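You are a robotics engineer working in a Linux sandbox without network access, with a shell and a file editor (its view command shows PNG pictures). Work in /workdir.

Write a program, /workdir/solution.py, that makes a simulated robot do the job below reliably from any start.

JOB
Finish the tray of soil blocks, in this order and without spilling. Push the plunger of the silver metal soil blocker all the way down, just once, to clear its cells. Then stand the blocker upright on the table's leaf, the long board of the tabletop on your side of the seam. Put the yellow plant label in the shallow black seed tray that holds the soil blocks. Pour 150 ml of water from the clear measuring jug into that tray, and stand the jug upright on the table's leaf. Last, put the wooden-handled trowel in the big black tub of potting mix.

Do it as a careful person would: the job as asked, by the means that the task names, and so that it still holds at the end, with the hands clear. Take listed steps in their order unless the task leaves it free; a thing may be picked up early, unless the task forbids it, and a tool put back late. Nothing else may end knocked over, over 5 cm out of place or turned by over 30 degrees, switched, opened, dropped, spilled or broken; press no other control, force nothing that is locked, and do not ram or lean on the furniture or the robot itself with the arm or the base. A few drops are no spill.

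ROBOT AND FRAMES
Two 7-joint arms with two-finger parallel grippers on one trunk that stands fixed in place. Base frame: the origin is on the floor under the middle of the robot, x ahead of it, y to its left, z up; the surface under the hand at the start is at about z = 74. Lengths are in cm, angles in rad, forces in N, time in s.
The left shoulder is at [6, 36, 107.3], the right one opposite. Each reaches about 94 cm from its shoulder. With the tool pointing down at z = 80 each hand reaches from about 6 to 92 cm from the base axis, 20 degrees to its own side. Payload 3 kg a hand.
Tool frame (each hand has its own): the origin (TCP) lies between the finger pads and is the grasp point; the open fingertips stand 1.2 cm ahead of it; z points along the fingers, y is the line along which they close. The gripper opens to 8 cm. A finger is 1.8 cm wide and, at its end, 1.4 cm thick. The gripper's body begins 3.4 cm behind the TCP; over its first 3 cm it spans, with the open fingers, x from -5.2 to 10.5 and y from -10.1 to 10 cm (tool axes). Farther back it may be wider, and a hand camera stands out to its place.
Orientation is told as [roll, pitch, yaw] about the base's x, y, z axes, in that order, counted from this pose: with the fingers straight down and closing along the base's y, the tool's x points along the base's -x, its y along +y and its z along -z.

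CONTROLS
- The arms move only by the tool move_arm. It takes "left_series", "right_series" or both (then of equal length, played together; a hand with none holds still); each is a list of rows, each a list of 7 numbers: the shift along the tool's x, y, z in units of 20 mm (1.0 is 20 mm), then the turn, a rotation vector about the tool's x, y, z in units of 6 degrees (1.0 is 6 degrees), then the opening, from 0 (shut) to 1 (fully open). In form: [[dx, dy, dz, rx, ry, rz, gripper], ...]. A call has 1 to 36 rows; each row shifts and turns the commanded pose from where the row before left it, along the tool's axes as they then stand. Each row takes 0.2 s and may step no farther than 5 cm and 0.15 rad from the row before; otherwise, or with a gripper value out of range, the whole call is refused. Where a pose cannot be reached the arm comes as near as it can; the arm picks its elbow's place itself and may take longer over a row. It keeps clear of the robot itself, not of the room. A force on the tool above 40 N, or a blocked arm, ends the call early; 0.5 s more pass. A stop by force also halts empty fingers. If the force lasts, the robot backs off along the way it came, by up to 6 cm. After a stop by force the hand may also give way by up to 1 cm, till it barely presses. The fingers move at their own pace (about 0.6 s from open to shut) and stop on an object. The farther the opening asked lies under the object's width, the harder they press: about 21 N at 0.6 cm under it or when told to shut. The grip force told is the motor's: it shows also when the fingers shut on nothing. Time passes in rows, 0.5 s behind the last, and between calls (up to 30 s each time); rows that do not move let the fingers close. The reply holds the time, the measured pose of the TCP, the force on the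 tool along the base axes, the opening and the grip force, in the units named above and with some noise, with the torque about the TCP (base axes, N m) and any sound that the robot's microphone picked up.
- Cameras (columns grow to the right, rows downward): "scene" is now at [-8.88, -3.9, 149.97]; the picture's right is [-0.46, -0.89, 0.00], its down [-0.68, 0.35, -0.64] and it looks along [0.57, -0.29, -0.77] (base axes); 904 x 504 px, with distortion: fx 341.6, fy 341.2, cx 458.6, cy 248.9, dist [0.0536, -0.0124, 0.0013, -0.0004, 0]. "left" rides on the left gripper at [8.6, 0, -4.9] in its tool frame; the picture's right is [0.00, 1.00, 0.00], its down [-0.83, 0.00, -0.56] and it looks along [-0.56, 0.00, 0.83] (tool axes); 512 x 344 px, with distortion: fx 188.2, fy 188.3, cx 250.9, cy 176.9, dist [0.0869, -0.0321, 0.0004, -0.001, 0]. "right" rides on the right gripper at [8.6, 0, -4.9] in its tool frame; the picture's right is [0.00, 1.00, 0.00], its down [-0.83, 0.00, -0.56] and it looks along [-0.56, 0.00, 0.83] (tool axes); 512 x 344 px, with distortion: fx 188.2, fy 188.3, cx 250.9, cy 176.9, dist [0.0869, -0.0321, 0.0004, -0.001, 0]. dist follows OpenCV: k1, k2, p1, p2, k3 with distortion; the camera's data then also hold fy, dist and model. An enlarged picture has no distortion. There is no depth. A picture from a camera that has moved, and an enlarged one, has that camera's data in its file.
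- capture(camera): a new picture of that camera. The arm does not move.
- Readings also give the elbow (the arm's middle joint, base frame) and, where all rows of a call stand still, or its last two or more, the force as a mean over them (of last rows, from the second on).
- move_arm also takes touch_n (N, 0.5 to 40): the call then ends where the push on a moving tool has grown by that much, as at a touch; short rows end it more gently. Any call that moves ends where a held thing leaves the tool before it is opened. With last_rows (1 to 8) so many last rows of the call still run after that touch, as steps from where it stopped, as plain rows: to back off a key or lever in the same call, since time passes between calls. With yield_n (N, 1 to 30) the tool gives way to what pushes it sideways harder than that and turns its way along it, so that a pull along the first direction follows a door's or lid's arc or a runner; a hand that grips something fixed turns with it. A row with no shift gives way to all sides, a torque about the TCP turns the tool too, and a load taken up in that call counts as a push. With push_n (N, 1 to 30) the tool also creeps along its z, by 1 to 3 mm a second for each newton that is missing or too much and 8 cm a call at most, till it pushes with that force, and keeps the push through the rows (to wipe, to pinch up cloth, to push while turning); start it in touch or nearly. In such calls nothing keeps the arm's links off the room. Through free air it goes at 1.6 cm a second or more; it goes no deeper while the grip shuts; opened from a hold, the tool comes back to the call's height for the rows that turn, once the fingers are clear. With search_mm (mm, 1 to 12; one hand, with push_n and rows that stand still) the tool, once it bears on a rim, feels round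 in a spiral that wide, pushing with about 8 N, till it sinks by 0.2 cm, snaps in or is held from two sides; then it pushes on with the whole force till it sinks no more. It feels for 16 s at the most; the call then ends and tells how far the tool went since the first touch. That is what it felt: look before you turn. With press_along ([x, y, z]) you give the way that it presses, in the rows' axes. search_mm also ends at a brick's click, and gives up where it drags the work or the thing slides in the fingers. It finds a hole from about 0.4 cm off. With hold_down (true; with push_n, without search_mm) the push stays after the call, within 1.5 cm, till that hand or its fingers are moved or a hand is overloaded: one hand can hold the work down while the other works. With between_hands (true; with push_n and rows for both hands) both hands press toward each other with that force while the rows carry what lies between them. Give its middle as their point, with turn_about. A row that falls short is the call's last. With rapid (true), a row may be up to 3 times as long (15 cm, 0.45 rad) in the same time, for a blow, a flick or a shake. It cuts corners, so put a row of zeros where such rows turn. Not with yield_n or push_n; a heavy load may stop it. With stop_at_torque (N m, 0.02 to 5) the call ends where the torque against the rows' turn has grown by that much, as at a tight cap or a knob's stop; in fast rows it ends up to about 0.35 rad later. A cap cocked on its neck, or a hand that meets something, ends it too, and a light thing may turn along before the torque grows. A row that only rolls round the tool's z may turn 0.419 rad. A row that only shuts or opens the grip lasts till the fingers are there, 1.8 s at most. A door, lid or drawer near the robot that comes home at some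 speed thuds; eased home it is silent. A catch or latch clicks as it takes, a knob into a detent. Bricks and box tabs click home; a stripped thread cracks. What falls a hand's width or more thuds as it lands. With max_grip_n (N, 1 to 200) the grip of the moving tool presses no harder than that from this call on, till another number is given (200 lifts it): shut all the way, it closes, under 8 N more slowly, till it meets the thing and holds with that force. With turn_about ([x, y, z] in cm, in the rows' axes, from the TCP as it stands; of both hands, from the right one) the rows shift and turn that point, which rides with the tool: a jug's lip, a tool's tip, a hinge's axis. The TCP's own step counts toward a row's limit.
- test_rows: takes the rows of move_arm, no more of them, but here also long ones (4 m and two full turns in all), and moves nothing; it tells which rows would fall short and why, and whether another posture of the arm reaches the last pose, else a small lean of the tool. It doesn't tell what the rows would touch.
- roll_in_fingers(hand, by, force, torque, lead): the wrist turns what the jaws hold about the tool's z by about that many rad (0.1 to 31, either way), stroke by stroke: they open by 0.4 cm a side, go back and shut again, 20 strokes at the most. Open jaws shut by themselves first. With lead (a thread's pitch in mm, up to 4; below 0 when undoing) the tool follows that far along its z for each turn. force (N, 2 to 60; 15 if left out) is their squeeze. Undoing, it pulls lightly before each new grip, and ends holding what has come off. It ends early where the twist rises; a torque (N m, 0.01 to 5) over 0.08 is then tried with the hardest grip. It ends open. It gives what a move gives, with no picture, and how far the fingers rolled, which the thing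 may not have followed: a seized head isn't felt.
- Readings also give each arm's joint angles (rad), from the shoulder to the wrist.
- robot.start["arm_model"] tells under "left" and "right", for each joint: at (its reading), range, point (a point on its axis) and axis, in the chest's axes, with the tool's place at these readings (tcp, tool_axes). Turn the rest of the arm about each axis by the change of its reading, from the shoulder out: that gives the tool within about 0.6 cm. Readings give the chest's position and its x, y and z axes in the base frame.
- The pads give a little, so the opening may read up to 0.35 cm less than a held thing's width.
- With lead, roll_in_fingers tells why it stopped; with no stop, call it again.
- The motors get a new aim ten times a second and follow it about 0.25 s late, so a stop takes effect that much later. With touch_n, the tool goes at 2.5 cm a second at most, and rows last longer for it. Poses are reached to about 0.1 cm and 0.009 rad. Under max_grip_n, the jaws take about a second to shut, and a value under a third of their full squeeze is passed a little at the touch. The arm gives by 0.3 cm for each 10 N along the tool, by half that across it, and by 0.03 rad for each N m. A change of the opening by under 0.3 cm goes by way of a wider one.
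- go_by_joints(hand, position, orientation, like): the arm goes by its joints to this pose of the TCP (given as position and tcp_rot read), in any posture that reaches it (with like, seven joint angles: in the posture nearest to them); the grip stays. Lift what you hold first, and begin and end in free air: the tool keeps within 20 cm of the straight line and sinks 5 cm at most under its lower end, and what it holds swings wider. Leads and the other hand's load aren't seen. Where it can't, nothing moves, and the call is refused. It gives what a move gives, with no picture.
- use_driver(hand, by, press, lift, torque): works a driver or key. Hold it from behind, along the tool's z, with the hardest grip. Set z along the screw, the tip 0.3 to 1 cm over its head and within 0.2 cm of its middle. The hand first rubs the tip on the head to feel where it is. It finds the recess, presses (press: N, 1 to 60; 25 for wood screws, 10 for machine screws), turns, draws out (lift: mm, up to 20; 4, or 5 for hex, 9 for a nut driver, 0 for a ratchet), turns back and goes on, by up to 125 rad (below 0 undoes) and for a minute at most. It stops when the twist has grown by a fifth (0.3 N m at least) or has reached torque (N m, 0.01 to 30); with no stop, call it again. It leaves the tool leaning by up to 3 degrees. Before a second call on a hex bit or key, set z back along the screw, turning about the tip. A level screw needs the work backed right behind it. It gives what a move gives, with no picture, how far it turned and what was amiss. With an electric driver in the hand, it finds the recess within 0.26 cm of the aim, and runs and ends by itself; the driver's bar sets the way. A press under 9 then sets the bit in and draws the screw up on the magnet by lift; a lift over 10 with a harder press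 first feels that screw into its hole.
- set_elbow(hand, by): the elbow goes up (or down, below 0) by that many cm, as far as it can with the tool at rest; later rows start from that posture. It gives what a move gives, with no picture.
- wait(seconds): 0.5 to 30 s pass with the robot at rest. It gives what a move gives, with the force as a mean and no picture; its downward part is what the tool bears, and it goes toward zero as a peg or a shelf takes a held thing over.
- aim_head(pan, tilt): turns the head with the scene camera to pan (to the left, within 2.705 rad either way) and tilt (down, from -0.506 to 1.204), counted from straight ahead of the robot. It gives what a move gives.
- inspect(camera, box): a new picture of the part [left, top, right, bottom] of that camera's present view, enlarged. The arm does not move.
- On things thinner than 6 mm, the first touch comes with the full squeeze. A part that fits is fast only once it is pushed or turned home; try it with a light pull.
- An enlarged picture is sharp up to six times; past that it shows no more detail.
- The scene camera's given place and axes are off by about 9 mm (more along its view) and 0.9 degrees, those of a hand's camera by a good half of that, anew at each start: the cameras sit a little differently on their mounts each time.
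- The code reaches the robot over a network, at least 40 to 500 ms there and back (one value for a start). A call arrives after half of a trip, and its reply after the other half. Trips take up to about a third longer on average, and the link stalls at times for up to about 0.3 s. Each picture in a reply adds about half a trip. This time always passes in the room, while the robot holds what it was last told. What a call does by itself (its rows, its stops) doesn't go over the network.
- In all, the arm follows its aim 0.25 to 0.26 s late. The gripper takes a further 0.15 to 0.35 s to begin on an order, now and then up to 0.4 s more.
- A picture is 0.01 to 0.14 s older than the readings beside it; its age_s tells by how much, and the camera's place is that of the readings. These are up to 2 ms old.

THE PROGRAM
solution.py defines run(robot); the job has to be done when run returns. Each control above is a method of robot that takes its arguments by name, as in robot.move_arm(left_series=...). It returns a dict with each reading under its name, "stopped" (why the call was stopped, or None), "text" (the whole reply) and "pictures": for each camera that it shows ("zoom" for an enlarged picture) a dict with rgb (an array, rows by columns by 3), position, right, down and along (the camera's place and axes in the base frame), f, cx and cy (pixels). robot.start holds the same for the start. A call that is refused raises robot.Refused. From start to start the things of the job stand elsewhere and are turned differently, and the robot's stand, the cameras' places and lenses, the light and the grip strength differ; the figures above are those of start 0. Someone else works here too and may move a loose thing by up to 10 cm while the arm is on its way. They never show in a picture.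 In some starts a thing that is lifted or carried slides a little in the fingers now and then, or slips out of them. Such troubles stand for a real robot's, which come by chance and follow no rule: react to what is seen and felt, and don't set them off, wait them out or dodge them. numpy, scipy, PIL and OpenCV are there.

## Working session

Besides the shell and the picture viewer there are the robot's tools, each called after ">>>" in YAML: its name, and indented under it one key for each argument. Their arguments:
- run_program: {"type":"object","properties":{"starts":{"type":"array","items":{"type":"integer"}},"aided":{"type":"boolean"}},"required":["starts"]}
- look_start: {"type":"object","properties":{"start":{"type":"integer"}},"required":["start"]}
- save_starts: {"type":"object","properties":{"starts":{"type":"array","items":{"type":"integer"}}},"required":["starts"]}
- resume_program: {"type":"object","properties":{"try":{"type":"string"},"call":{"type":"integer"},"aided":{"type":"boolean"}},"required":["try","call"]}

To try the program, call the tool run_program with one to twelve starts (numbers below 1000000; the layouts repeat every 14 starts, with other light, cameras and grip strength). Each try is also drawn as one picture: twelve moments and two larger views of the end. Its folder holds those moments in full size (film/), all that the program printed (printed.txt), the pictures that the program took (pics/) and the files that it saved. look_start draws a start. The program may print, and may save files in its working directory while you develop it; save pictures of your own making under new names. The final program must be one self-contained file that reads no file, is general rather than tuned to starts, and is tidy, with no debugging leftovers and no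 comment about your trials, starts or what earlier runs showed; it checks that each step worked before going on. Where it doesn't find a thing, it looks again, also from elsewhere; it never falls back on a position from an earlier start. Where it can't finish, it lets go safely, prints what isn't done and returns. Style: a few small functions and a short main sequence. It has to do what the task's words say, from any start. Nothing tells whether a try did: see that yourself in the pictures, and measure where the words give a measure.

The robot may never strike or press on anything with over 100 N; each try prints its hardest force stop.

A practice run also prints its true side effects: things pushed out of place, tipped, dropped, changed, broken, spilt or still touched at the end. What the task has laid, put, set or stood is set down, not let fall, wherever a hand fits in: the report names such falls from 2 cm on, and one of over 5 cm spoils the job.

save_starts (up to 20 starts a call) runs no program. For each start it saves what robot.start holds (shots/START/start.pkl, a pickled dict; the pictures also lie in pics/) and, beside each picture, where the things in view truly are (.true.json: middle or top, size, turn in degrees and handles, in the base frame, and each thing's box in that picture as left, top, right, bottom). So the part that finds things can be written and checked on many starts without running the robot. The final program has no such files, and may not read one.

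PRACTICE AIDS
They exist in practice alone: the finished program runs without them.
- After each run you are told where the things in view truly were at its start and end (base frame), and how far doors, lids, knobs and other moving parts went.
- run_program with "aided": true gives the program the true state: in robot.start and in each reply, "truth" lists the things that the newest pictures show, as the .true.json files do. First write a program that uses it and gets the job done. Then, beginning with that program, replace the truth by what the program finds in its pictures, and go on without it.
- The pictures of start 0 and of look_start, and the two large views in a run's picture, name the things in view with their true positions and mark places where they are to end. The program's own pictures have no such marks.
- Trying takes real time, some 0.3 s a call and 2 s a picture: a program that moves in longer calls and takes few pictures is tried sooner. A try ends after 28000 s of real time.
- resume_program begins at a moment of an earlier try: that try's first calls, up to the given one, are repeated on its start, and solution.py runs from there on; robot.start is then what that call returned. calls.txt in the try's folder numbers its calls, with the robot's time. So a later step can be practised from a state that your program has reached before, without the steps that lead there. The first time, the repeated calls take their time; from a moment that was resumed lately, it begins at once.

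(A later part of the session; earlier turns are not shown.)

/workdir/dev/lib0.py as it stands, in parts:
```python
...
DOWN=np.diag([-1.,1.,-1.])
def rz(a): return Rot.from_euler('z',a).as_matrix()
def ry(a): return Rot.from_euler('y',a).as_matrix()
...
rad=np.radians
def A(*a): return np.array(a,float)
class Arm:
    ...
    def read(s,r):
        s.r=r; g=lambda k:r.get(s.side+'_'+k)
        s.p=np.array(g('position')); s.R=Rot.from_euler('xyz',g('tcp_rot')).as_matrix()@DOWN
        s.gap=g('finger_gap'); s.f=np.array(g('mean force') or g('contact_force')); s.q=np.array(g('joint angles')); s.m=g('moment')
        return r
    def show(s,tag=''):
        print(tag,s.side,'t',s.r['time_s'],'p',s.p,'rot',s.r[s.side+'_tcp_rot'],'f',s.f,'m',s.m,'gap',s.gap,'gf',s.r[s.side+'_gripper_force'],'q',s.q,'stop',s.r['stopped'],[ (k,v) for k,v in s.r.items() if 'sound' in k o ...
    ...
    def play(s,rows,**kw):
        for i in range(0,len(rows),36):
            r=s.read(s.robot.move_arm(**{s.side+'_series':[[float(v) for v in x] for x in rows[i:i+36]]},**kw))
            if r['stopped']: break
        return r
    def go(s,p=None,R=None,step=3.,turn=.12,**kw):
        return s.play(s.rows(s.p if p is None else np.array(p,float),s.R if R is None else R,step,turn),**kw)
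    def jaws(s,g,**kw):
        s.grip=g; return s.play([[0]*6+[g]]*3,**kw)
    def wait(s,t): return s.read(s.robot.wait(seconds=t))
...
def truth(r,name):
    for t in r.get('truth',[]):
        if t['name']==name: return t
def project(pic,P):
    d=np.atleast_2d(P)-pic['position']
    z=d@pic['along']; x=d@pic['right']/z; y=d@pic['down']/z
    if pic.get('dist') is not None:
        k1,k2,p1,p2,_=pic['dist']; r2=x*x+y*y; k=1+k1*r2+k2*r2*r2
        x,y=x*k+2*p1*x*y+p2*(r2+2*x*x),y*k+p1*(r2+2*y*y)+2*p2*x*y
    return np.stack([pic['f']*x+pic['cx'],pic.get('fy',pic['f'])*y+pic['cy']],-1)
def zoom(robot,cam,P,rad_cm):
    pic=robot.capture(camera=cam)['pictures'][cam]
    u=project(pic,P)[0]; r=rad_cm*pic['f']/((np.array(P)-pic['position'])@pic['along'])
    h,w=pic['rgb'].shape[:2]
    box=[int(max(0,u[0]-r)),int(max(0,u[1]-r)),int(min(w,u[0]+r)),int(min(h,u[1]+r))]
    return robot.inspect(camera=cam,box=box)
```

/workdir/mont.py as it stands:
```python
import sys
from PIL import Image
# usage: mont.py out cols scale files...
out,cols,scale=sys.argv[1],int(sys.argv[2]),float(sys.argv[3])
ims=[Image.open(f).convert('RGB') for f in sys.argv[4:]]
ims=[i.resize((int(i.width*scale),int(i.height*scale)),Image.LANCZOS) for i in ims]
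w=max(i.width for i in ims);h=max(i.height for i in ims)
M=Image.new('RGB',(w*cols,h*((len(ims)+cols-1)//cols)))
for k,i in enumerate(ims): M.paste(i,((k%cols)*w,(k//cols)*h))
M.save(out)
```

View /workdir/v/a.png

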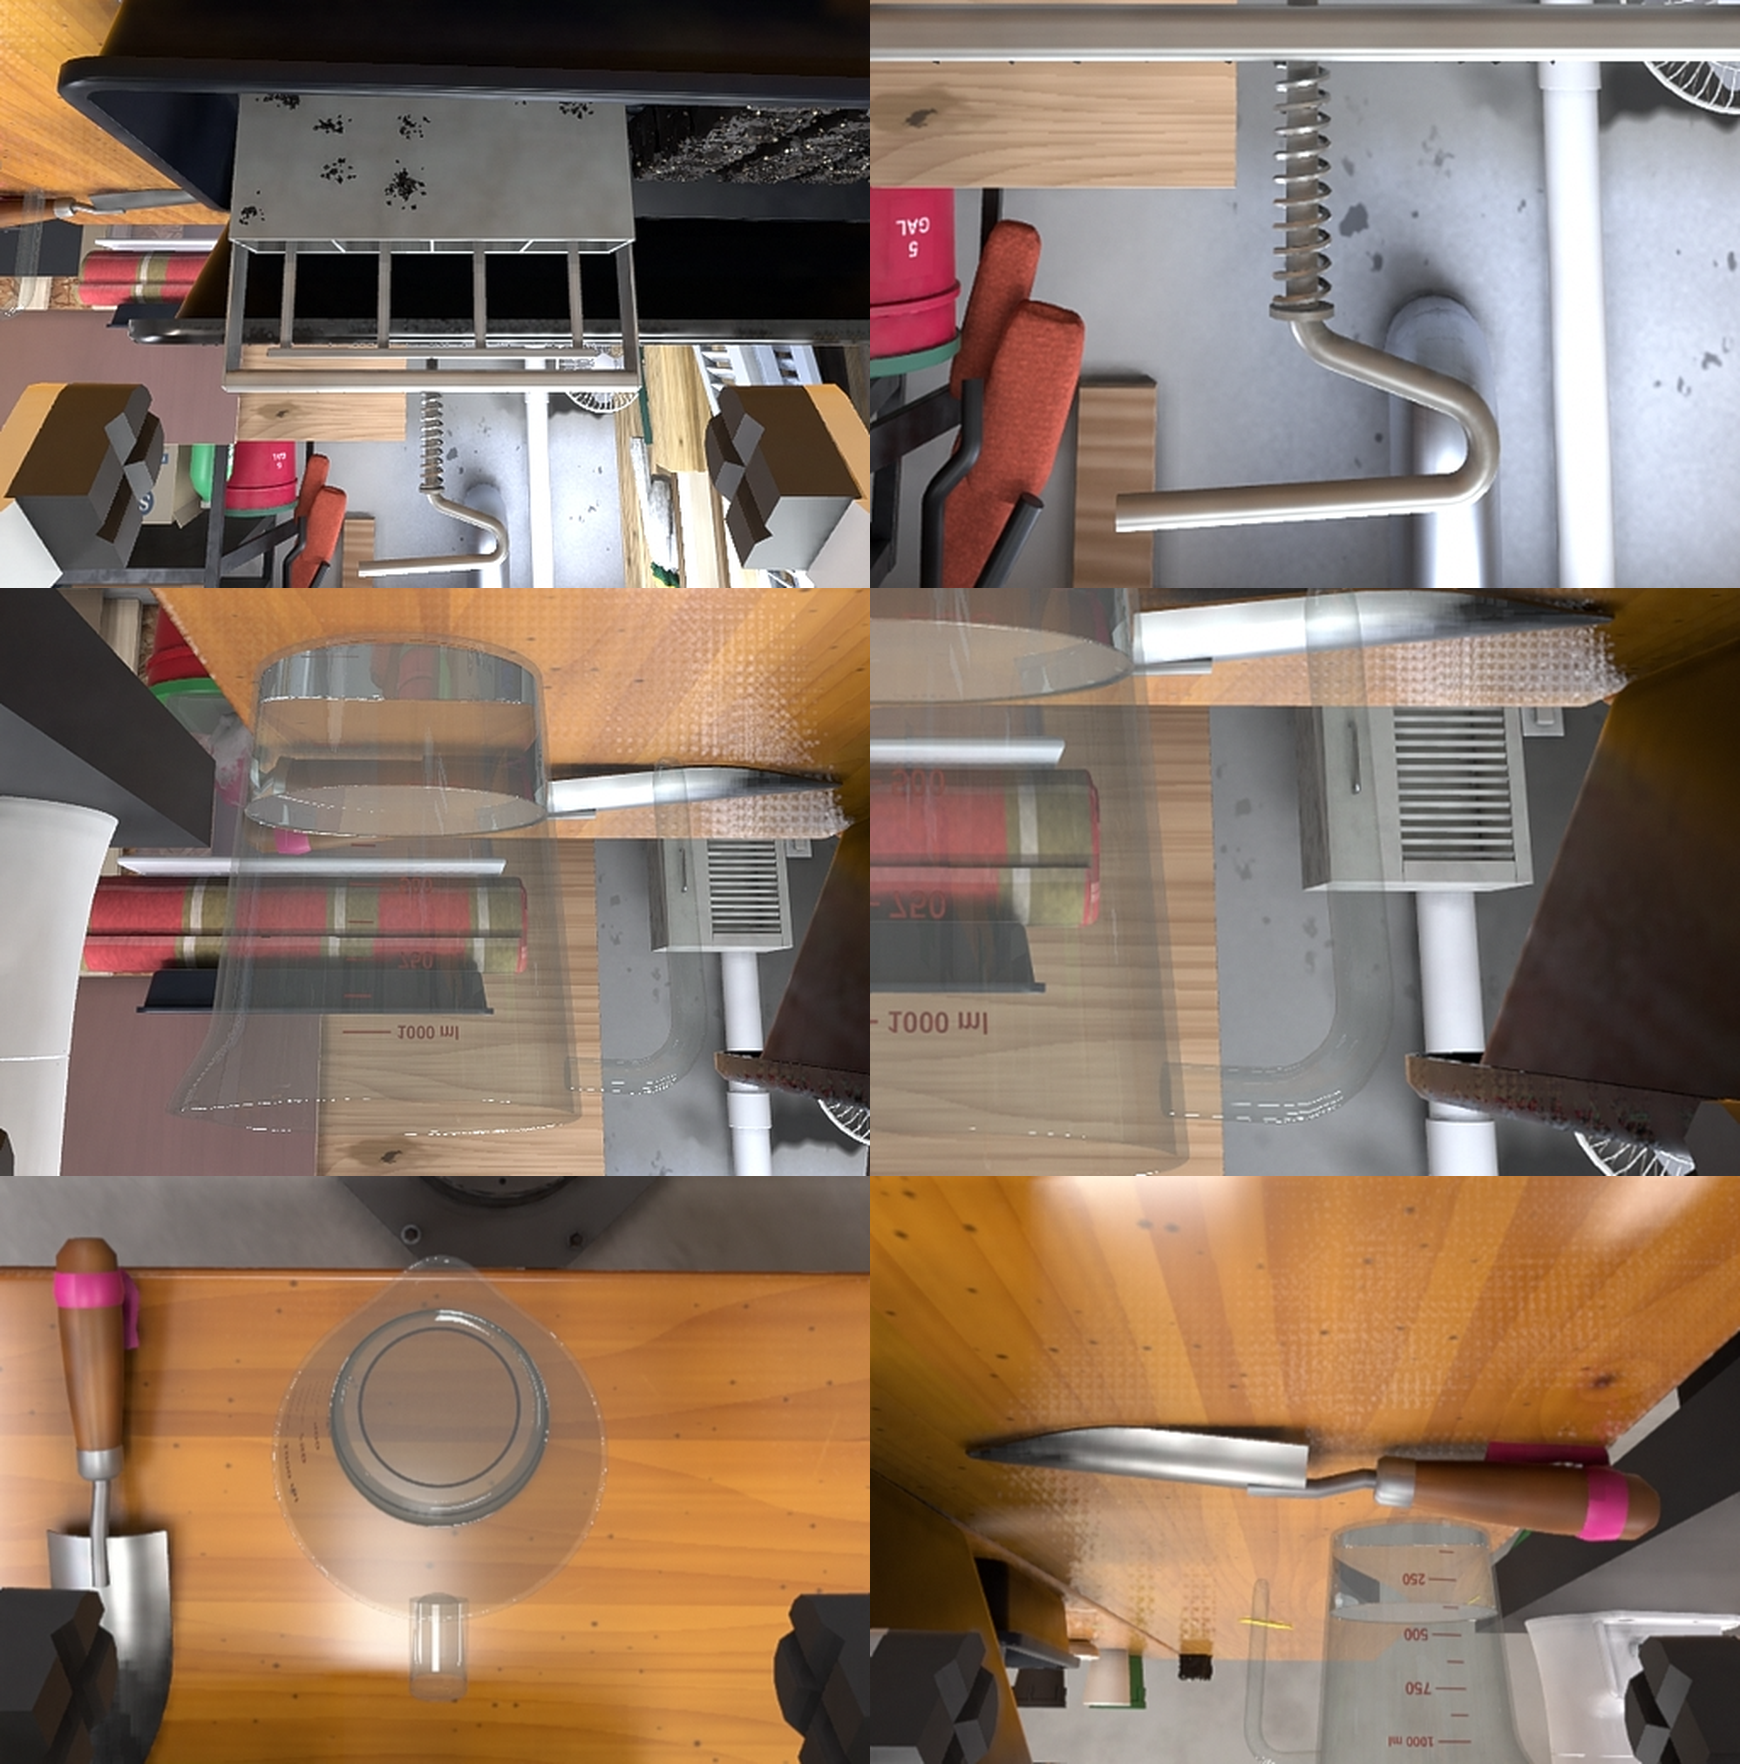

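```bash
cd /workdir; cat > dev/tools.py <<'EOF'
import json, numpy as np, cv2, sys
sys.path.insert(0,'/workdir/dev')
from PIL import Image
def load(f):
    f=f.rsplit('.',1)[0] if f.endswith(('.png','.json')) else f
    p=json.load(open(f+'.json'))
    for k in ('position','right','down','along','dist'):
        if k in p: p[k]=np.array(p[k],float)
    p['rgb']=np.array(Image.open(f+'.png').convert('RGB'))
    return p
from lib0 import project
def plane(p,o,u,v,ur,vr,res=0.03,grid=1.):
    a=np.arange(ur[0],ur[1],res); b=np.arange(vr[1],vr[0],-res)
    P=np.array(o)+a[None,:,None]*np.array(u)+b[:,None,None]*np.array(v)
    uv=project(p,P.reshape(-1,3)).reshape(len(b),len(a),2).astype(np.float32)
    im=cv2.remap(p['rgb'],uv[...,0],uv[...,1],cv2.INTER_CUBIC)
    if grid:
        for x in np.arange(np.ceil(ur[0]),ur[1],grid):
            for y in np.arange(np.ceil(vr[0]),vr[1],grid):
                cv2.circle(im,(int((x-ur[0])/res),int((vr[1]-y)/res)),1,(0,255,0),-1)
            cv2.putText(im,'%g'%x,(int((x-ur[0])/res)-6,12),0,.35,(255,255,0))
        for y in np.arange(np.ceil(vr[0]),vr[1],grid): cv2.putText(im,'%g'%y,(0,int((vr[1]-y)/res)+4),0,.35,(255,255,0))
    return im
def sheet(ims,out,cols=2):
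    ims=[np.dstack([i]*3) if i.ndim==2 else i for i in ims]
    w=max(i.shape[1] for i in ims);h=max(i.shape[0] for i in ims)
    M=np.zeros((h*((len(ims)+cols-1)//cols),w*cols,3),np.uint8)
    for k,i in enumerate(ims): M[(k//cols)*h:(k//cols)*h+i.shape[0],(k%cols)*w:(k%cols)*w+i.shape[1]]=i
    Image.fromarray(M).save(out)
EOF
cd dev; python3 -c "
from tools import *
d='../runs/003_start2/pics/'
a=plane(load(d+'003_zoom'),[74.3,11.8,0],[1,0,0],[0,0,1],(-13,13),(78,102),.032)
b=plane(load(d+'011_zoom'),[33.1,-7.5,0],[1,0,0],[0,0,1],(-10,10),(73,90),.024)
c=plane(load(d+'018_zoom'),[33.1,-7.5,88.4],[1,0,0],[0,1,0],(-10,10),(-8,8),.024)
e=plane(load(d+'023_zoom'),[38.1,-24.7,0],[1,0,0],[0,0,1],(-17,17),(72,82),.04)
f=plane(load(d+'018_zoom'),[38.1,-24.7,76.5],[1,0,0],[0,1,0],(-17,17),(-5,5),.04)
sheet([a,b,c,np.vstack([e,f])],'../v/a.png')
"
```

```text
(no output)
```

View /workdir/v/a.png

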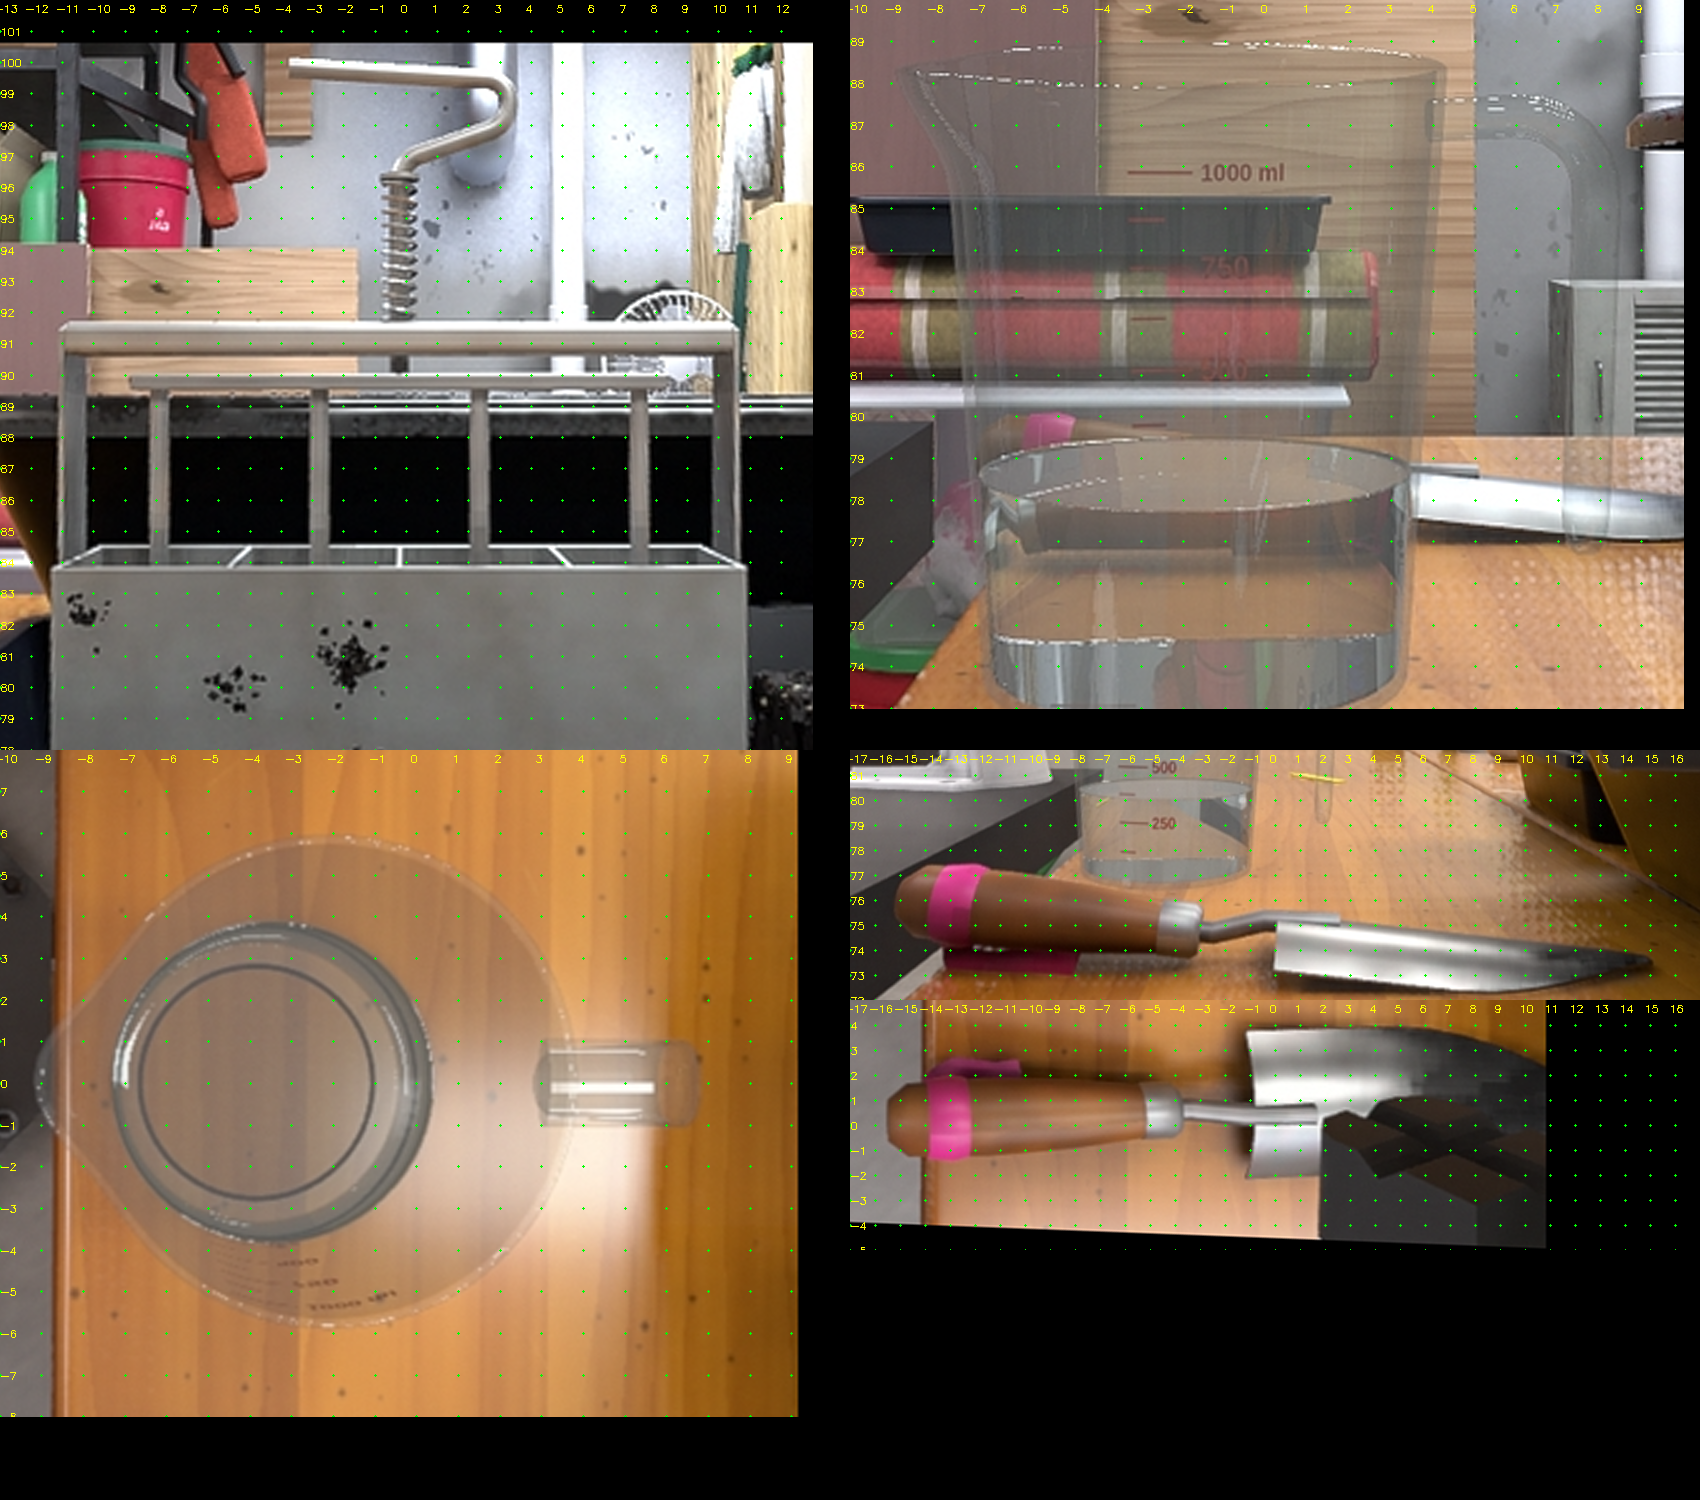

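View /workdir/runs/003_start2/pics/027_zoom.png

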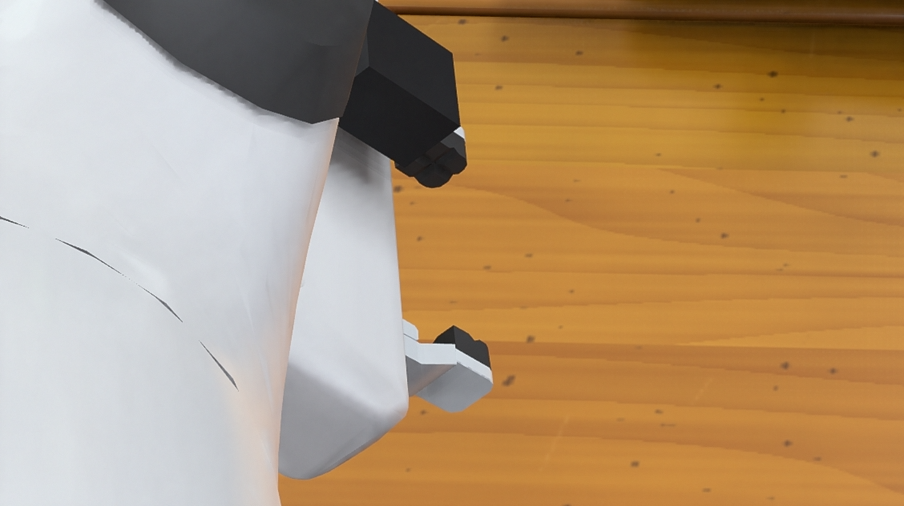

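```bash
cd /workdir; cat > dev/e2.py <<'EOF'
def run(robot):
    L=Arm(robot,'left'); Rr=Arm(robot,'right')
    b=A(*truth(robot.start,'soil blocker')['centre']); lab=truth(robot.start,'plant label'); leaf=truth(robot.start,'table leaf')
    L.grip=0
    L.go(A(b[0],b[1],104),DOWN); L.show('above')
    L.go(A(b[0],b[1],103),DOWN); L.show('above')
    L.go(A(b[0],b[1],100),DOWN,step=.2,touch_n=2); L.show('touch')
    z0=L.p[2]
    for k in range(1,8):
        L.go(A(b[0],b[1],z0-k*1.0),DOWN,step=.2,touch_n=12); L.show('push')
        if L.r['stopped']: print(L.r['text']); break
    L.wait(1); L.show('w')
    print(truth(zoom(robot,'scene',b+A(0,0,10),12),'soil blocker plunger'))
    L.go(A(b[0],b[1],104),DOWN,step=.5); L.show('up')
    L.jaws(.5)
    L.go(A(b[0],b[1],99.6),DOWN,step=1); L.show('at')
    L.jaws(0); L.show('shut')
    L.go(A(b[0],b[1],102),DOWN,step=.5); L.wait(2); L.show('lift')
    L.go(A(b[0],b[1],108),DOWN,step=1); L.show('lift')
    print(truth(zoom(robot,'scene',b+A(0,0,10),15),'soil blocker'))
    x,y=leaf['top'][0]+2,leaf['top'][1]+35
    L.go(A(x+5,b[1]+20,108),rz(.5)@DOWN,step=2); L.show('carry')
    L.go(A(x,y,104),rz(1.57)@DOWN,step=2); L.show('carry')
    print(truth(robot.capture(camera='left'),'soil blocker'))
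    L.go(A(x,y,97),L.R,step=.3,touch_n=3); L.show('down')
    L.wait(1); L.show('w')
    L.jaws(.6)
    L.go(A(x,y,110),L.R); 
    print(truth(robot.capture(camera='left'),'soil blocker'))
    c=A(*lab['centre']); R=rz(rad(lab['yaw']))@DOWN
    L.go(A(c[0],c[1],110),R); L.show()
    L.go(A(c[0],c[1],78),R); L.show()
    L.go(A(c[0],c[1],74),R,step=.2,touch_n=2); L.show('table')
    L.wait(1); L.show('w')
    L.jaws(0); L.show('shut')
    L.go(A(c[0],c[1],85),R,step=1); L.show('lift')
    print(truth(robot.capture(camera='left'),'plant label'))
    L.go(A(b[0]-2,b[1]+2,95),DOWN); L.show()
    L.go(A(b[0]-2,b[1]+2,82),rz(-1.57)@DOWN); L.show()
    L.go(A(b[0]-2,b[1]+2,74),L.R,step=.3,touch_n=2); L.show('floor')
    L.jaws(.45)
    print(truth(zoom(robot,'scene',L.p,15),'plant label'))
    L.go(A(b[0]-2,b[1]+2,100),L.R); L.show()
    L.go(A(50,40,115),DOWN); L.show()
    robot.capture(camera='scene')
EOF
cat dev/lib0.py dev/e2.py > solution.py
```

```text
(no output)
```

>>> run_program:
  starts: [2]
  aided: true

```text
start 2: the program ran to its end; ended at 101 s after 45 calls; force stops 0; side effects: none; picture: runs/004_start2/film.png
truly, at the start (base frame, cm): soil blocker plunger middle [74.4, 11.8, 85.1], slid to -0.0 (shut 0.0, open 5.3); soil blocker middle [74.3, 11.8, 83.2], turned -180.0 degrees; table leaf top [40.0, 30.0, 74.0], turned -180.0 degrees; plant label middle [42.5, 42.6, 74.1], turned -55.0 degrees; seed tray middle [86.3, 11.0, 77.2], turned 176.0 degrees; measuring jug middle [33.1, -7.5, 81.2], turned 0.0 degrees; garden trowel middle [38.1, -24.7, 74.6], turned -90.0 degrees; mixing tub middle [84.9, -24.5, 81.8], turned 178.0 degrees
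truly, at the end (base frame, cm): soil blocker plunger middle [42.0, 65.2, 84.7], slid to -0.0 (shut 0.0, open 5.3); soil blocker middle [42.0, 65.1, 82.7], turned -90.0 degrees; table leaf top [40.0, 30.0, 74.0], turned -180.0 degrees; plant label middle [72.3, 13.9, 74.5], turned -90.0 degrees; seed tray middle [86.3, 11.0, 77.2], turned 176.0 degrees; measuring jug middle [33.1, -7.5, 81.2], turned 0.0 degrees; garden trowel middle [38.1, -24.7, 74.6], turned -90.0 degrees; mixing tub middle [84.9, -24.5, 81.8], turned 178.0 degrees
truly, parts that move: soil blocker plunger slides from 0 (shut) to 53 (open) mm: -0 at the start, -0 to 46.7 on the way, -0 at the end
op None []
 left t 67.4 p [42.36 42.63 77.75] rot [0.002, -0.003, -0.962] f [-0.7 -0.4 -0.1] m [0.04, -0.04, -0.02] gap 4.8 gf 0.0 q [ 0.152  0.272 -0.216  2.761  0.492  0.126 -1.506] stop None []
table left t 71.3 p [42.45 42.48 75.24] rot [-0.004, 0.0, -0.955] f [-0.1 -0.7  0.7] m [-0.02, -0.01, 0.01] gap 4.8 gf 0.1 q [ 0.049  0.367 -0.094  2.723  0.56   0.066 -1.555] stop stopped in row 15 (left hand): the force on the tool changed by as much as was asked; the commanded pose now lies on the row's line, as far along as the tool got []
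w left t 73.1 p [42.46 42.49 75.24] rot [-0.004, 0.0, -0.955] f [ 0.03 -0.15  0.13] m [0.03, 0.01, 0.04] gap 4.8 gf 0.1 q [ 0.049  0.367 -0.094  2.723  0.56   0.066 -1.555] stop None []
shut left t 75.0 p [42.46 42.49 75.24] rot [-0.004, 0.0, -0.955] f [ 0.2   0.1  -0.02] m [0.02, 0.01, 0.02] gap 1.71 gf 20.1 q [ 0.049  0.367 -0.094  2.723  0.56   0.066 -1.555] stop None []
lift left t 77.8 p [42.57 42.59 84.96] rot [-0.004, 0.0, -0.955] f [0.4 0.4 0. ] m [-0.02, 0.0, -0.03] gap 1.71 gf 20.2 q [ 0.333 -0.021 -0.518  2.815 -0.026  0.347 -1.115] stop None []
{'name': 'plant label', 'centre': [42.5, 42.6, 83.8], 'size': [10.0, 1.8, 0.2], 'yaw': -55.0, 'tilt': 0, 'foot_top_z': [83.7, 83.9]}
 left t 82.2 p [72.11 13.67 94.77] rot [0.0, -0.005, -0.007] f [ 0.5 -0.2  0.6] m [-0.05, -0.04, 0.01] gap 1.71 gf 20.0 q [ 0.621  0.607 -0.363  1.562  0.239  1.012  0.183] stop None []
 left t 85.8 p [72.29 13.88 82.28] rot [-0.003, 0.004, -1.562] f [ 0.2 -0.2  0.4] m [0.01, -0.01, -0.03] gap 1.71 gf 20.1 q [ 0.368  0.777 -0.054  1.571  0.051  0.799 -1.269] stop None []
floor left t 91.5 p [72.29 13.89 75.67] rot [-0.003, 0.004, -1.571] f [-0.7  0.1 -0.1] m [0.01, -0.04, -0.01] gap 1.71 gf 20.1 q [ 0.372  0.908 -0.059  1.527  0.068  0.714 -1.286] stop stopped in row 24 (left hand): the force on the tool changed by as much as was asked; the commanded pose now lies on the row's line, as far along as the tool got []
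{'name': 'plant label', 'centre': [72.3, 13.9, 74.5], 'size': [10.0, 1.8, 0.2], 'yaw': -90.0, 'tilt': 0, 'foot_top_z': [74.5, 74.6]}
 left t 97.1 p [72.2  13.88 99.93] rot [-0.005, 0.004, -1.569] f [ 0.2 -0.7  0.4] m [-0.01, 0.03, -0.01] gap 3.61 gf 0.0 q [ 0.361  0.529 -0.049  1.504  0.026  1.114 -1.262] stop None []
 left t 100.8 p [ 50.11  39.99 114.98] rot [-0.005, -0.004, 0.002] f [0.4 0.3 0.2] m [-0.01, 0.05, -0.03] gap 3.61 gf 0.1 q [ 2.160e-01 -3.840e-01 -2.710e-01  2.255e+00 -9.900e-02  1.255e+00
 -2.000e-03] stop None []
```

```bash
cd /workdir; grep -v "^left_\|^right_\|^chest\|^head" runs/004_start2/printed.txt | sed 's/ q \[[^]]*\]//' | cut -c1-260 | head -32
```

```text
above left t 2.9 p [ 74.36  11.72 104.01] rot [0.003, -0.004, 0.0] f [-0.4  0.   0.9] m [0.03, -0.02, 0.0] gap 0.0 gf 13.0 stop None []
above left t 3.9 p [ 74.25  11.82 103.13] rot [0.002, 0.005, 0.0] f [ 0.6  0.8 -0.6] m [-0.01, 0.05, 0.01] gap 0.0 gf 12.9 stop None []
touch left t 6.6 p [ 74.18  11.88 101.46] rot [-0.004, 0.004, 0.0] f [-0.3  0.6  0.8] m [0.01, -0.01, 0.03] gap 0.0 gf 12.7 stop stopped in row 9 (left hand): the force on the tool changed by as much as was asked; the commanded pose now lies on the row's line,
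push left t 8.7 p [ 74.27  11.85 100.77] rot [0.003, -0.005, 0.0] f [-1.1  0.3  4.2] m [0.02, 0.07, -0.03] gap 0.0 gf 13.4 stop None []
push left t 10.9 p [74.37 11.77 99.54] rot [0.0, -0.003, 0.002] f [-1.5  1.8  7.7] m [-0.01, 0.1, -0.02] gap 0.0 gf 13.1 stop None []
push left t 13.0 p [74.38 11.85 98.64] rot [-0.002, 0.002, 0.002] f [0.1 1.5 9.8] m [0.05, 0.07, -0.03] gap 0.0 gf 12.8 stop None []
push left t 15.1 p [74.36 11.81 97.63] rot [-0.002, -0.003, -0.006] f [ 3.2  2.  12.6] m [0.0, 0.08, -0.01] gap 0.0 gf 13.1 stop None []
push left t 17.2 p [74.37 11.83 96.75] rot [0.0, 0.002, 0.005] f [ 1.3  1.5 15.5] m [0.1, 0.11, -0.01] gap 0.0 gf 13.0 stop None []
push left t 19.2 p [74.42 11.8  97.4 ] rot [-0.003, -0.002, 0.005] f [-1.   0.9 13.6] m [0.04, 0.13, 0.01] gap 0.0 gf 12.3 stop stopped in row 6 (left hand): the force on the tool changed by as much as was asked; the commanded pose now lies on the row's line, 
time_s: 19.2
left joints allow a turn about the tool's z of: [4.363, -1.92]
stopped in row 6 (left hand): the force on the tool changed by as much as was asked; the commanded pose now lies on the row's line, as far along as the tool got
w left t 21.0 p [74.42 11.79 97.42] rot [-0.006, 0.002, -0.003] f [-0.06  0.77 12.89] m [0.02, 0.11, 0.0] gap 0.0 gf 13.1 stop None []
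{'name': 'soil blocker plunger', 'centre': [74.4, 11.8, 81.1], 'handles': [[74.3, 11.8, 96.1]], 'moves': 'slides', 'axis': [0.0, 0.0, -1.0], 'now': 4.01, 'shut_open': [0.0, 5.3]}
up left t 25.6 p [ 74.04  11.8  103.23] rot [0.003, 0.0, -0.004] f [ 0.1 -0.1 -0.8] m [0.01, 0.0, 0.06] gap 0.0 gf 12.8 stop None []
at left t 29.2 p [74.33 11.75 99.69] rot [0.003, 0.0, 0.005] f [-1.   0.4  1. ] m [-0.02, 0.01, 0.0] gap 4.0 gf 0.1 stop None []
shut left t 31.0 p [74.32 11.77 99.67] rot [0.003, 0.0, 0.005] f [-0.35  0.41  0.  ] m [-0.03, -0.01, -0.01] gap 0.57 gf 20.1 stop None []
lift left t 35.7 p [ 74.3   11.78 101.99] rot [0.003, 0.002, -0.003] f [-0.02  0.06 -6.68] m [0.01, -0.02, 0.0] gap 0.57 gf 20.3 stop None []
lift left t 38.0 p [ 74.43  11.8  107.88] rot [0.0, 0.0, 0.002] f [ 0.9 -0.7 -6.6] m [0.02, 0.02, 0.01] gap 0.57 gf 20.5 stop None []
{'name': 'soil blocker', 'centre': [74.5, 11.8, 91.4], 'size': [21.1, 5.4, 17.4], 'yaw': -180.0, 'tilt': 0, 'foot_top_z': [82.6, 100.1]}
carry left t 43.4 p [ 46.91  31.74 108.05] rot [-0.005, 0.0, 0.499] f [ 0.3  1.2 -6.9] m [-0.04, -0.02, 0.03] gap 0.58 gf 20.3 q [ 1.010e-01 -4.260e-01  2.000e-03  2.485e+00  5.000e-03  1.080e+00
  5.990e-01] stop None []
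carry left t 47.7 p [ 41.97  65.   104.19] rot [0.007, -0.005, 1.569] f [ 0.1  0.2 -7. ] m [0.01, 0.01, 0.04] gap 0.58 gf 20.0 stop None []
{'name': 'soil blocker', 'centre': [41.8, 65.2, 87.6], 'size': [21.1, 5.4, 17.4], 'yaw': -90.0, 'tilt': 1, 'foot_top_z': [78.8, 96.4]}
down left t 52.8 p [41.96 65.12 99.29] rot [0.007, -0.005, 1.569] f [-0.2  0.4 -6.3] m [0.0, -0.01, -0.02] gap 0.58 gf 19.8 stop stopped in row 18 (left hand): the force on the tool changed by as much as was asked; the commanded pose now lies on the row's line
w left t 54.6 p [41.97 65.13 99.32] rot [0.007, -0.005, 1.569] f [-0.12  0.02 -6.93] m [0.01, 0.0, 0.0] gap 0.58 gf 20.5 stop None []
{'name': 'soil blocker', 'centre': [42.0, 65.1, 82.7], 'size': [21.1, 5.4, 17.4], 'yaw': -90.0, 'tilt': 0, 'foot_top_z': [74.0, 91.4]}
 left t 64.1 p [ 42.52  42.49 110.09] rot [0.002, -0.003, -0.962] f [-0.9  0.2 -0.4] m [0.0, -0.02, -0.01] gap 4.8 gf 0.0 stop None []
 left t 67.4 p [42.36 42.63 77.75] rot [0.002, -0.003, -0.962] f [-0.7 -0.4 -0.1] m [0.04, -0.04, -0.02] gap 4.8 gf 0.0 stop None []
table left t 71.3 p [42.45 42.48 75.24] rot [-0.004, 0.0, -0.955] f [-0.1 -0.7  0.7] m [-0.02, -0.01, 0.01] gap 4.8 gf 0.1 stop stopped in row 15 (left hand): the force on the tool changed by as much as was asked; the commanded pose now lies on the row's line,
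w left t 73.1 p [42.46 42.49 75.24] rot [-0.004, 0.0, -0.955] f [ 0.03 -0.15  0.13] m [0.03, 0.01, 0.04] gap 4.8 gf 0.1 stop None []
shut left t 75.0 p [42.46 42.49 75.24] rot [-0.004, 0.0, -0.955] f [ 0.2   0.1  -0.02] m [0.02, 0.01, 0.02] gap 1.71 gf 20.1 stop None []
```

View /workdir/runs/004_start2/film.png

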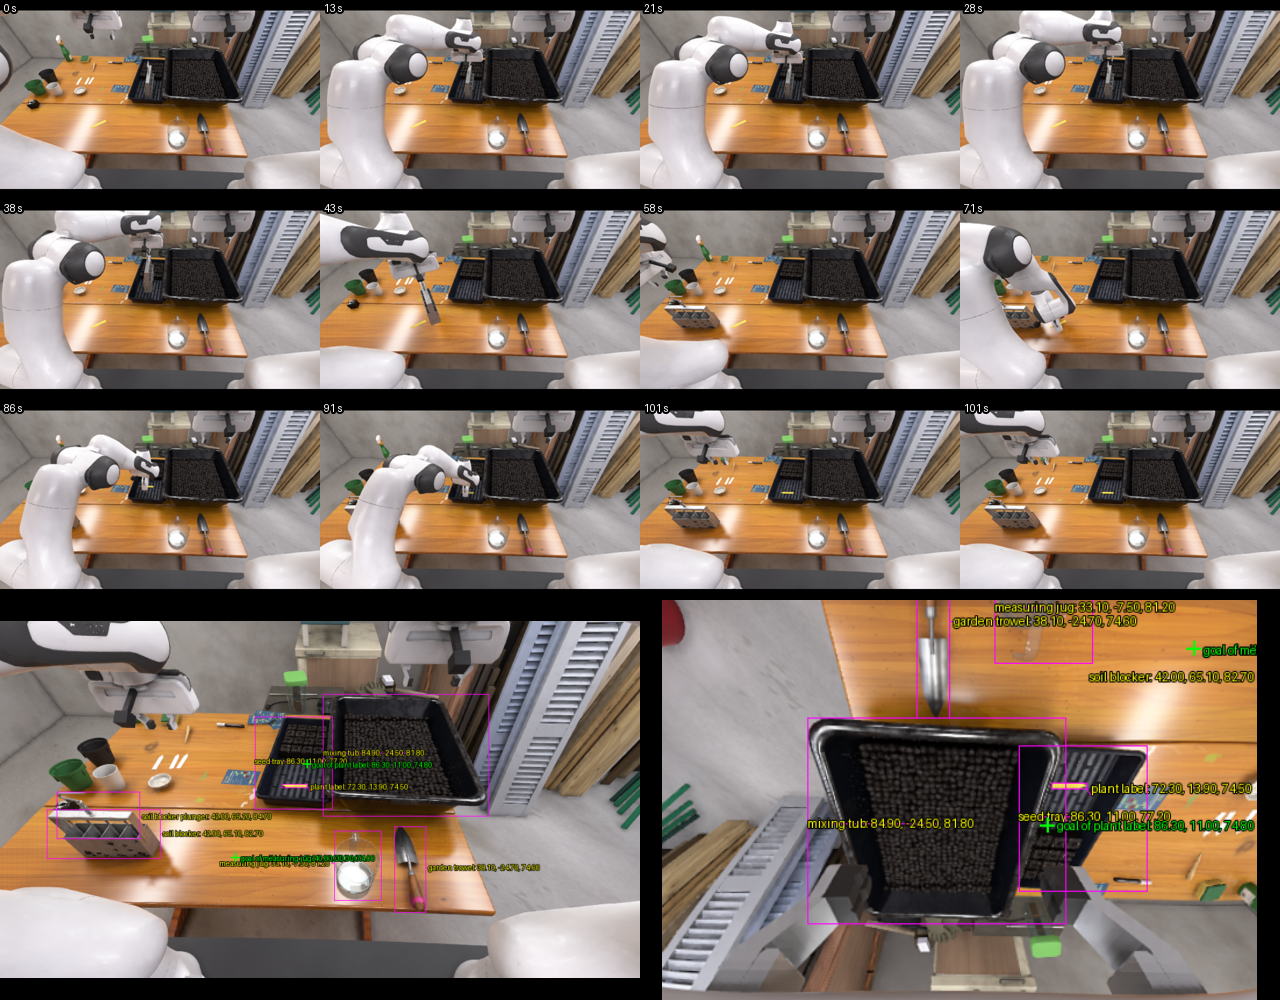

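```bash
cd /workdir; cat > dev/e3.py <<'EOF'
def run(robot):
    L=Arm(robot,'left'); Rr=Arm(robot,'right')
    b=A(*truth(robot.start,'soil blocker')['centre'])
    Rr.go(A(b[0]-8,b[1]-22,108),rz(1.2)@ry(-.3)@DOWN)
    L.grip=0
    L.go(A(b[0],b[1],103),DOWN); L.show('above')
    L.play([[0,0,.25,0,0,0,0]]*10+[[0]*7]*3); L.show('p')
    for k in range(12):
        L.play([[0,0,.125,0,0,0,0]]+[[0]*7]*4); L.show('p')
        print(truth(L.r,'soil blocker plunger'),truth(L.r,'soil blocker'))
        if L.f[2]>33 or L.r['stopped']: break
    print(truth(zoom(robot,'right',b+A(0,0,7),10),'soil blocker plunger'))
    L.go(A(b[0],b[1],106),DOWN,step=.5); L.show('up')
EOF
cat dev/lib0.py dev/e3.py > solution.py
```

```text
(no output)
```

>>> run_program:
  starts: [2]
  aided: true

```text
start 2: the program ran to its end; ended at 38 s after 18 calls; force stops 0; side effects: none; picture: runs/005_start2/film.png
truly, at the start (base frame, cm): soil blocker plunger middle [74.4, 11.8, 85.1], slid to -0.0 (shut 0.0, open 5.3); soil blocker middle [74.3, 11.8, 83.2], turned -180.0 degrees; table leaf top [40.0, 30.0, 74.0], turned -180.0 degrees; plant label middle [42.5, 42.6, 74.1], turned -55.0 degrees; seed tray middle [86.3, 11.0, 77.2], turned 176.0 degrees; measuring jug middle [33.1, -7.5, 81.2], turned 0.0 degrees; garden trowel middle [38.1, -24.7, 74.6], turned -90.0 degrees; mixing tub middle [84.9, -24.5, 81.8], turned 178.0 degrees
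truly, at the end (base frame, cm): soil blocker plunger middle [74.5, 11.8, 85.1], slid to -0.0 (shut 0.0, open 5.3); soil blocker middle [74.4, 11.8, 83.2], turned -180.0 degrees; table leaf top [40.0, 30.0, 74.0], turned -180.0 degrees; plant label middle [42.5, 42.6, 74.1], turned -55.0 degrees; seed tray middle [86.4, 11.0, 77.2], turned 176.0 degrees; measuring jug middle [33.1, -7.5, 81.2], turned 0.0 degrees; garden trowel middle [38.1, -24.7, 74.6], turned -90.0 degrees; mixing tub middle [84.9, -24.5, 81.8], turned 178.0 degrees; soil block middle [90.9, 9.8, 76.6], turned 176.0 degrees; soil block middle [91.5, 14.6, 76.6], turned 176.0 degrees; soil block middle [90.6, 5.0, 76.6], turned 176.0 degrees; soil block middle [91.9, 19.4, 76.6], turned 176.0 degrees; soil block middle [97.0, 9.4, 76.6], turned 175.0 degrees; soil block middle [97.4, 14.2, 76.6], turned 177.0 degrees; soil block middle [96.5, 4.6, 76.6], turned 175.0 degrees; soil block middle [97.9, 19.0, 76.6], turned 175.0 degrees
truly, parts that move: soil blocker plunger slides from 0 (shut) to 53 (open) mm: -0 at the start, -0 to 47.5 on the way, -0 at the end
': 'soil blocker', 'centre': [74.4, 11.8, 83.2], 'size': [21.1, 5.4, 17.4], 'yaw': -180.0, 'tilt': 0, 'foot_top_z': [74.5, 91.9]}
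p left t 26.2 p [74.37 11.73 96.69] rot [0.0, 0.002, 0.004] f [-4.4   1.49 15.4 ] m [0.03, 0.23, 0.01] gap 0.0 gf 13.2 q [ 0.257  0.66   0.113  1.382 -0.077  1.107  0.384] stop None []
{'name': 'soil blocker plunger', 'centre': [74.4, 11.8, 80.4], 'handles': [[74.4, 11.8, 95.4]], 'moves': 'slides', 'axis': [0.0, 0.0, -1.0], 'now': 4.75, 'shut_open': [0.0, 5.3]} {'name': 'soil blocker', 'centre': [74.4, 11.8, 83.2], 'size': [21.1, 5.4, 17.4], 'yaw': -180.0, 'tilt': 0, 'foot_top_z': [74.5, 91.9]}
p left t 28.0 p [74.38 11.73 96.69] rot [0.0, 0.0, 0.004] f [-5.9   2.07 20.09] m [0.03, 0.27, -0.01] gap 0.0 gf 12.9 q [ 0.257  0.66   0.113  1.381 -0.077  1.107  0.384] stop None []
{'name': 'soil blocker plunger', 'centre': [74.5, 11.8, 80.4], 'handles': [[74.4, 11.8, 95.4]], 'moves': 'slides', 'axis': [0.0, 0.0, -1.0], 'now': 4.75, 'shut_open': [0.0, 5.3]} {'name': 'soil blocker', 'centre': [74.4, 11.8, 83.2], 'size': [21.1, 5.4, 17.4], 'yaw': -180.0, 'tilt': 0, 'foot_top_z': [74.5, 91.9]}
p left t 29.9 p [74.39 11.73 96.68] rot [-0.002, 0.0, 0.004] f [-7.02  1.33 24.44] m [0.04, 0.31, 0.0] gap 0.0 gf 13.2 q [ 0.255  0.66   0.113  1.382 -0.075  1.105  0.382] stop None []
{'name': 'soil blocker plunger', 'centre': [74.5, 11.8, 80.4], 'handles': [[74.4, 11.8, 95.4]], 'moves': 'slides', 'axis': [0.0, 0.0, -1.0], 'now': 4.75, 'shut_open': [0.0, 5.3]} {'name': 'soil blocker', 'centre': [74.4, 11.8, 83.2], 'size': [21.1, 5.4, 17.4], 'yaw': -180.0, 'tilt': 0, 'foot_top_z': [74.5, 91.9]}
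p left t 31.8 p [74.39 11.73 96.68] rot [-0.002, -0.003, 0.003] f [-4.79  0.86 27.07] m [0.04, 0.3, 0.0] gap 0.0 gf 13.5 q [ 0.255  0.658  0.113  1.386 -0.077  1.098  0.382] stop None []
{'name': 'soil blocker plunger', 'centre': [74.5, 11.8, 80.4], 'handles': [[74.4, 11.8, 95.4]], 'moves': 'slides', 'axis': [0.0, 0.0, -1.0], 'now': 4.75, 'shut_open': [0.0, 5.3]} {'name': 'soil blocker', 'centre': [74.4, 11.8, 83.2], 'size': [21.1, 5.4, 17.4], 'yaw': -180.0, 'tilt': 0, 'foot_top_z': [74.5, 91.9]}
{'name': 'soil blocker plunger', 'centre': [74.5, 11.8, 80.4], 'handles': [[74.4, 11.8, 95.4]], 'moves': 'slides', 'axis': [0.0, 0.0, -1.0], 'now': 4.75, 'shut_open': [0.0, 5.3]}
up left t 37.5 p [ 74.29  11.76 104.27] rot [0.002, 0.005, -0.005] f [ 0.7  0.  -0.5] m [0.01, -0.02, 0.02] gap 0.0 gf 13.5 q [ 0.258  0.604  0.117  1.276 -0.07   1.271  0.37 ] stop None []
```

```bash
cd /workdir; sed 's/ q \[[^]]*\]//' runs/005_start2/printed.txt | sed "s/{'name.*'now': \([0-9.-]*\).*/   now \1/" | cut -c1-150; ls runs/005_start2/pics; python3 mont.py v/a.png 1 2 runs/005_start2/pics/*zoom.png
```

```text
above left t 5.9 p [ 74.21  11.63 102.94] rot [0.002, 0.003, 0.003] f [0.2 0.6 1.6] m [-0.03, -0.03, 0.05] gap 0.0 gf 12.9 stop None []
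p left t 9.4 p [74.32 11.76 98.53] rot [-0.002, 0.002, 0.004] f [-2.14 -1.2   9.78] m [0.01, 0.14, 0.0] gap 0.0 gf 13.2 stop None []
p left t 11.2 p [74.33 11.75 98.36] rot [0.0, 0.002, 0.004] f [-2.19 -1.   10.26] m [0.03, 0.13, 0.01] gap 0.0 gf 12.8 stop None []
   now 3.08
p left t 13.1 p [74.31 11.76 98.18] rot [-0.002, 0.002, 0.004] f [-2.65 -0.55 10.92] m [0.02, 0.14, 0.02] gap 0.0 gf 13.2 stop None []
   now 3.26
p left t 14.9 p [74.32 11.77 97.99] rot [-0.002, 0.0, 0.004] f [-2.56 -0.8  11.4 ] m [0.05, 0.09, 0.05] gap 0.0 gf 12.9 stop None []
   now 3.46
p left t 16.9 p [74.31 11.75 97.73] rot [-0.002, 0.0, 0.004] f [-2.56 -0.54 11.96] m [0.01, 0.17, 0.09] gap 0.0 gf 13.0 stop None []
   now 3.72
p left t 18.7 p [74.35 11.76 97.51] rot [-0.002, 0.002, 0.004] f [-2.86 -0.67 12.76] m [-0.01, 0.18, 0.04] gap 0.0 gf 13.0 stop None []
   now 3.95
p left t 20.5 p [74.33 11.77 97.3 ] rot [-0.002, 0.002, 0.004] f [-2.84 -0.62 13.22] m [0.0, 0.16, 0.02] gap 0.0 gf 12.8 stop None []
   now 4.14
p left t 22.4 p [74.34 11.77 97.03] rot [0.0, -0.002, 0.003] f [-0.94  0.44 13.84] m [0.02, 0.19, -0.02] gap 0.0 gf 12.5 stop None []
   now 4.4
p left t 24.3 p [74.34 11.76 96.75] rot [0.0, 0.002, 0.004] f [-4.12  1.49 14.79] m [0.02, 0.14, 0.01] gap 0.0 gf 13.3 stop None []
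   now 4.68
p left t 26.2 p [74.37 11.73 96.69] rot [0.0, 0.002, 0.004] f [-4.4   1.49 15.4 ] m [0.03, 0.23, 0.01] gap 0.0 gf 13.2 stop None []
   now 4.75
p left t 28.0 p [74.38 11.73 96.69] rot [0.0, 0.0, 0.004] f [-5.9   2.07 20.09] m [0.03, 0.27, -0.01] gap 0.0 gf 12.9 stop None []
   now 4.75
p left t 29.9 p [74.39 11.73 96.68] rot [-0.002, 0.0, 0.004] f [-7.02  1.33 24.44] m [0.04, 0.31, 0.0] gap 0.0 gf 13.2 stop None []
   now 4.75
p left t 31.8 p [74.39 11.73 96.68] rot [-0.002, -0.003, 0.003] f [-4.79  0.86 27.07] m [0.04, 0.3, 0.0] gap 0.0 gf 13.5 stop None []
   now 4.75
   now 4.75
up left t 37.5 p [ 74.29  11.76 104.27] rot [0.002, 0.005, -0.005] f [ 0.7  0.  -0.5] m [0.01, -0.02, 0.02] gap 0.0 gf 13.5 stop None []
000_left.json
000_left.png
000_right.json
000_right.png
000_scene.json
000_scene.png
021_right.json
021_right.png
022_zoom.json
022_zoom.png
```

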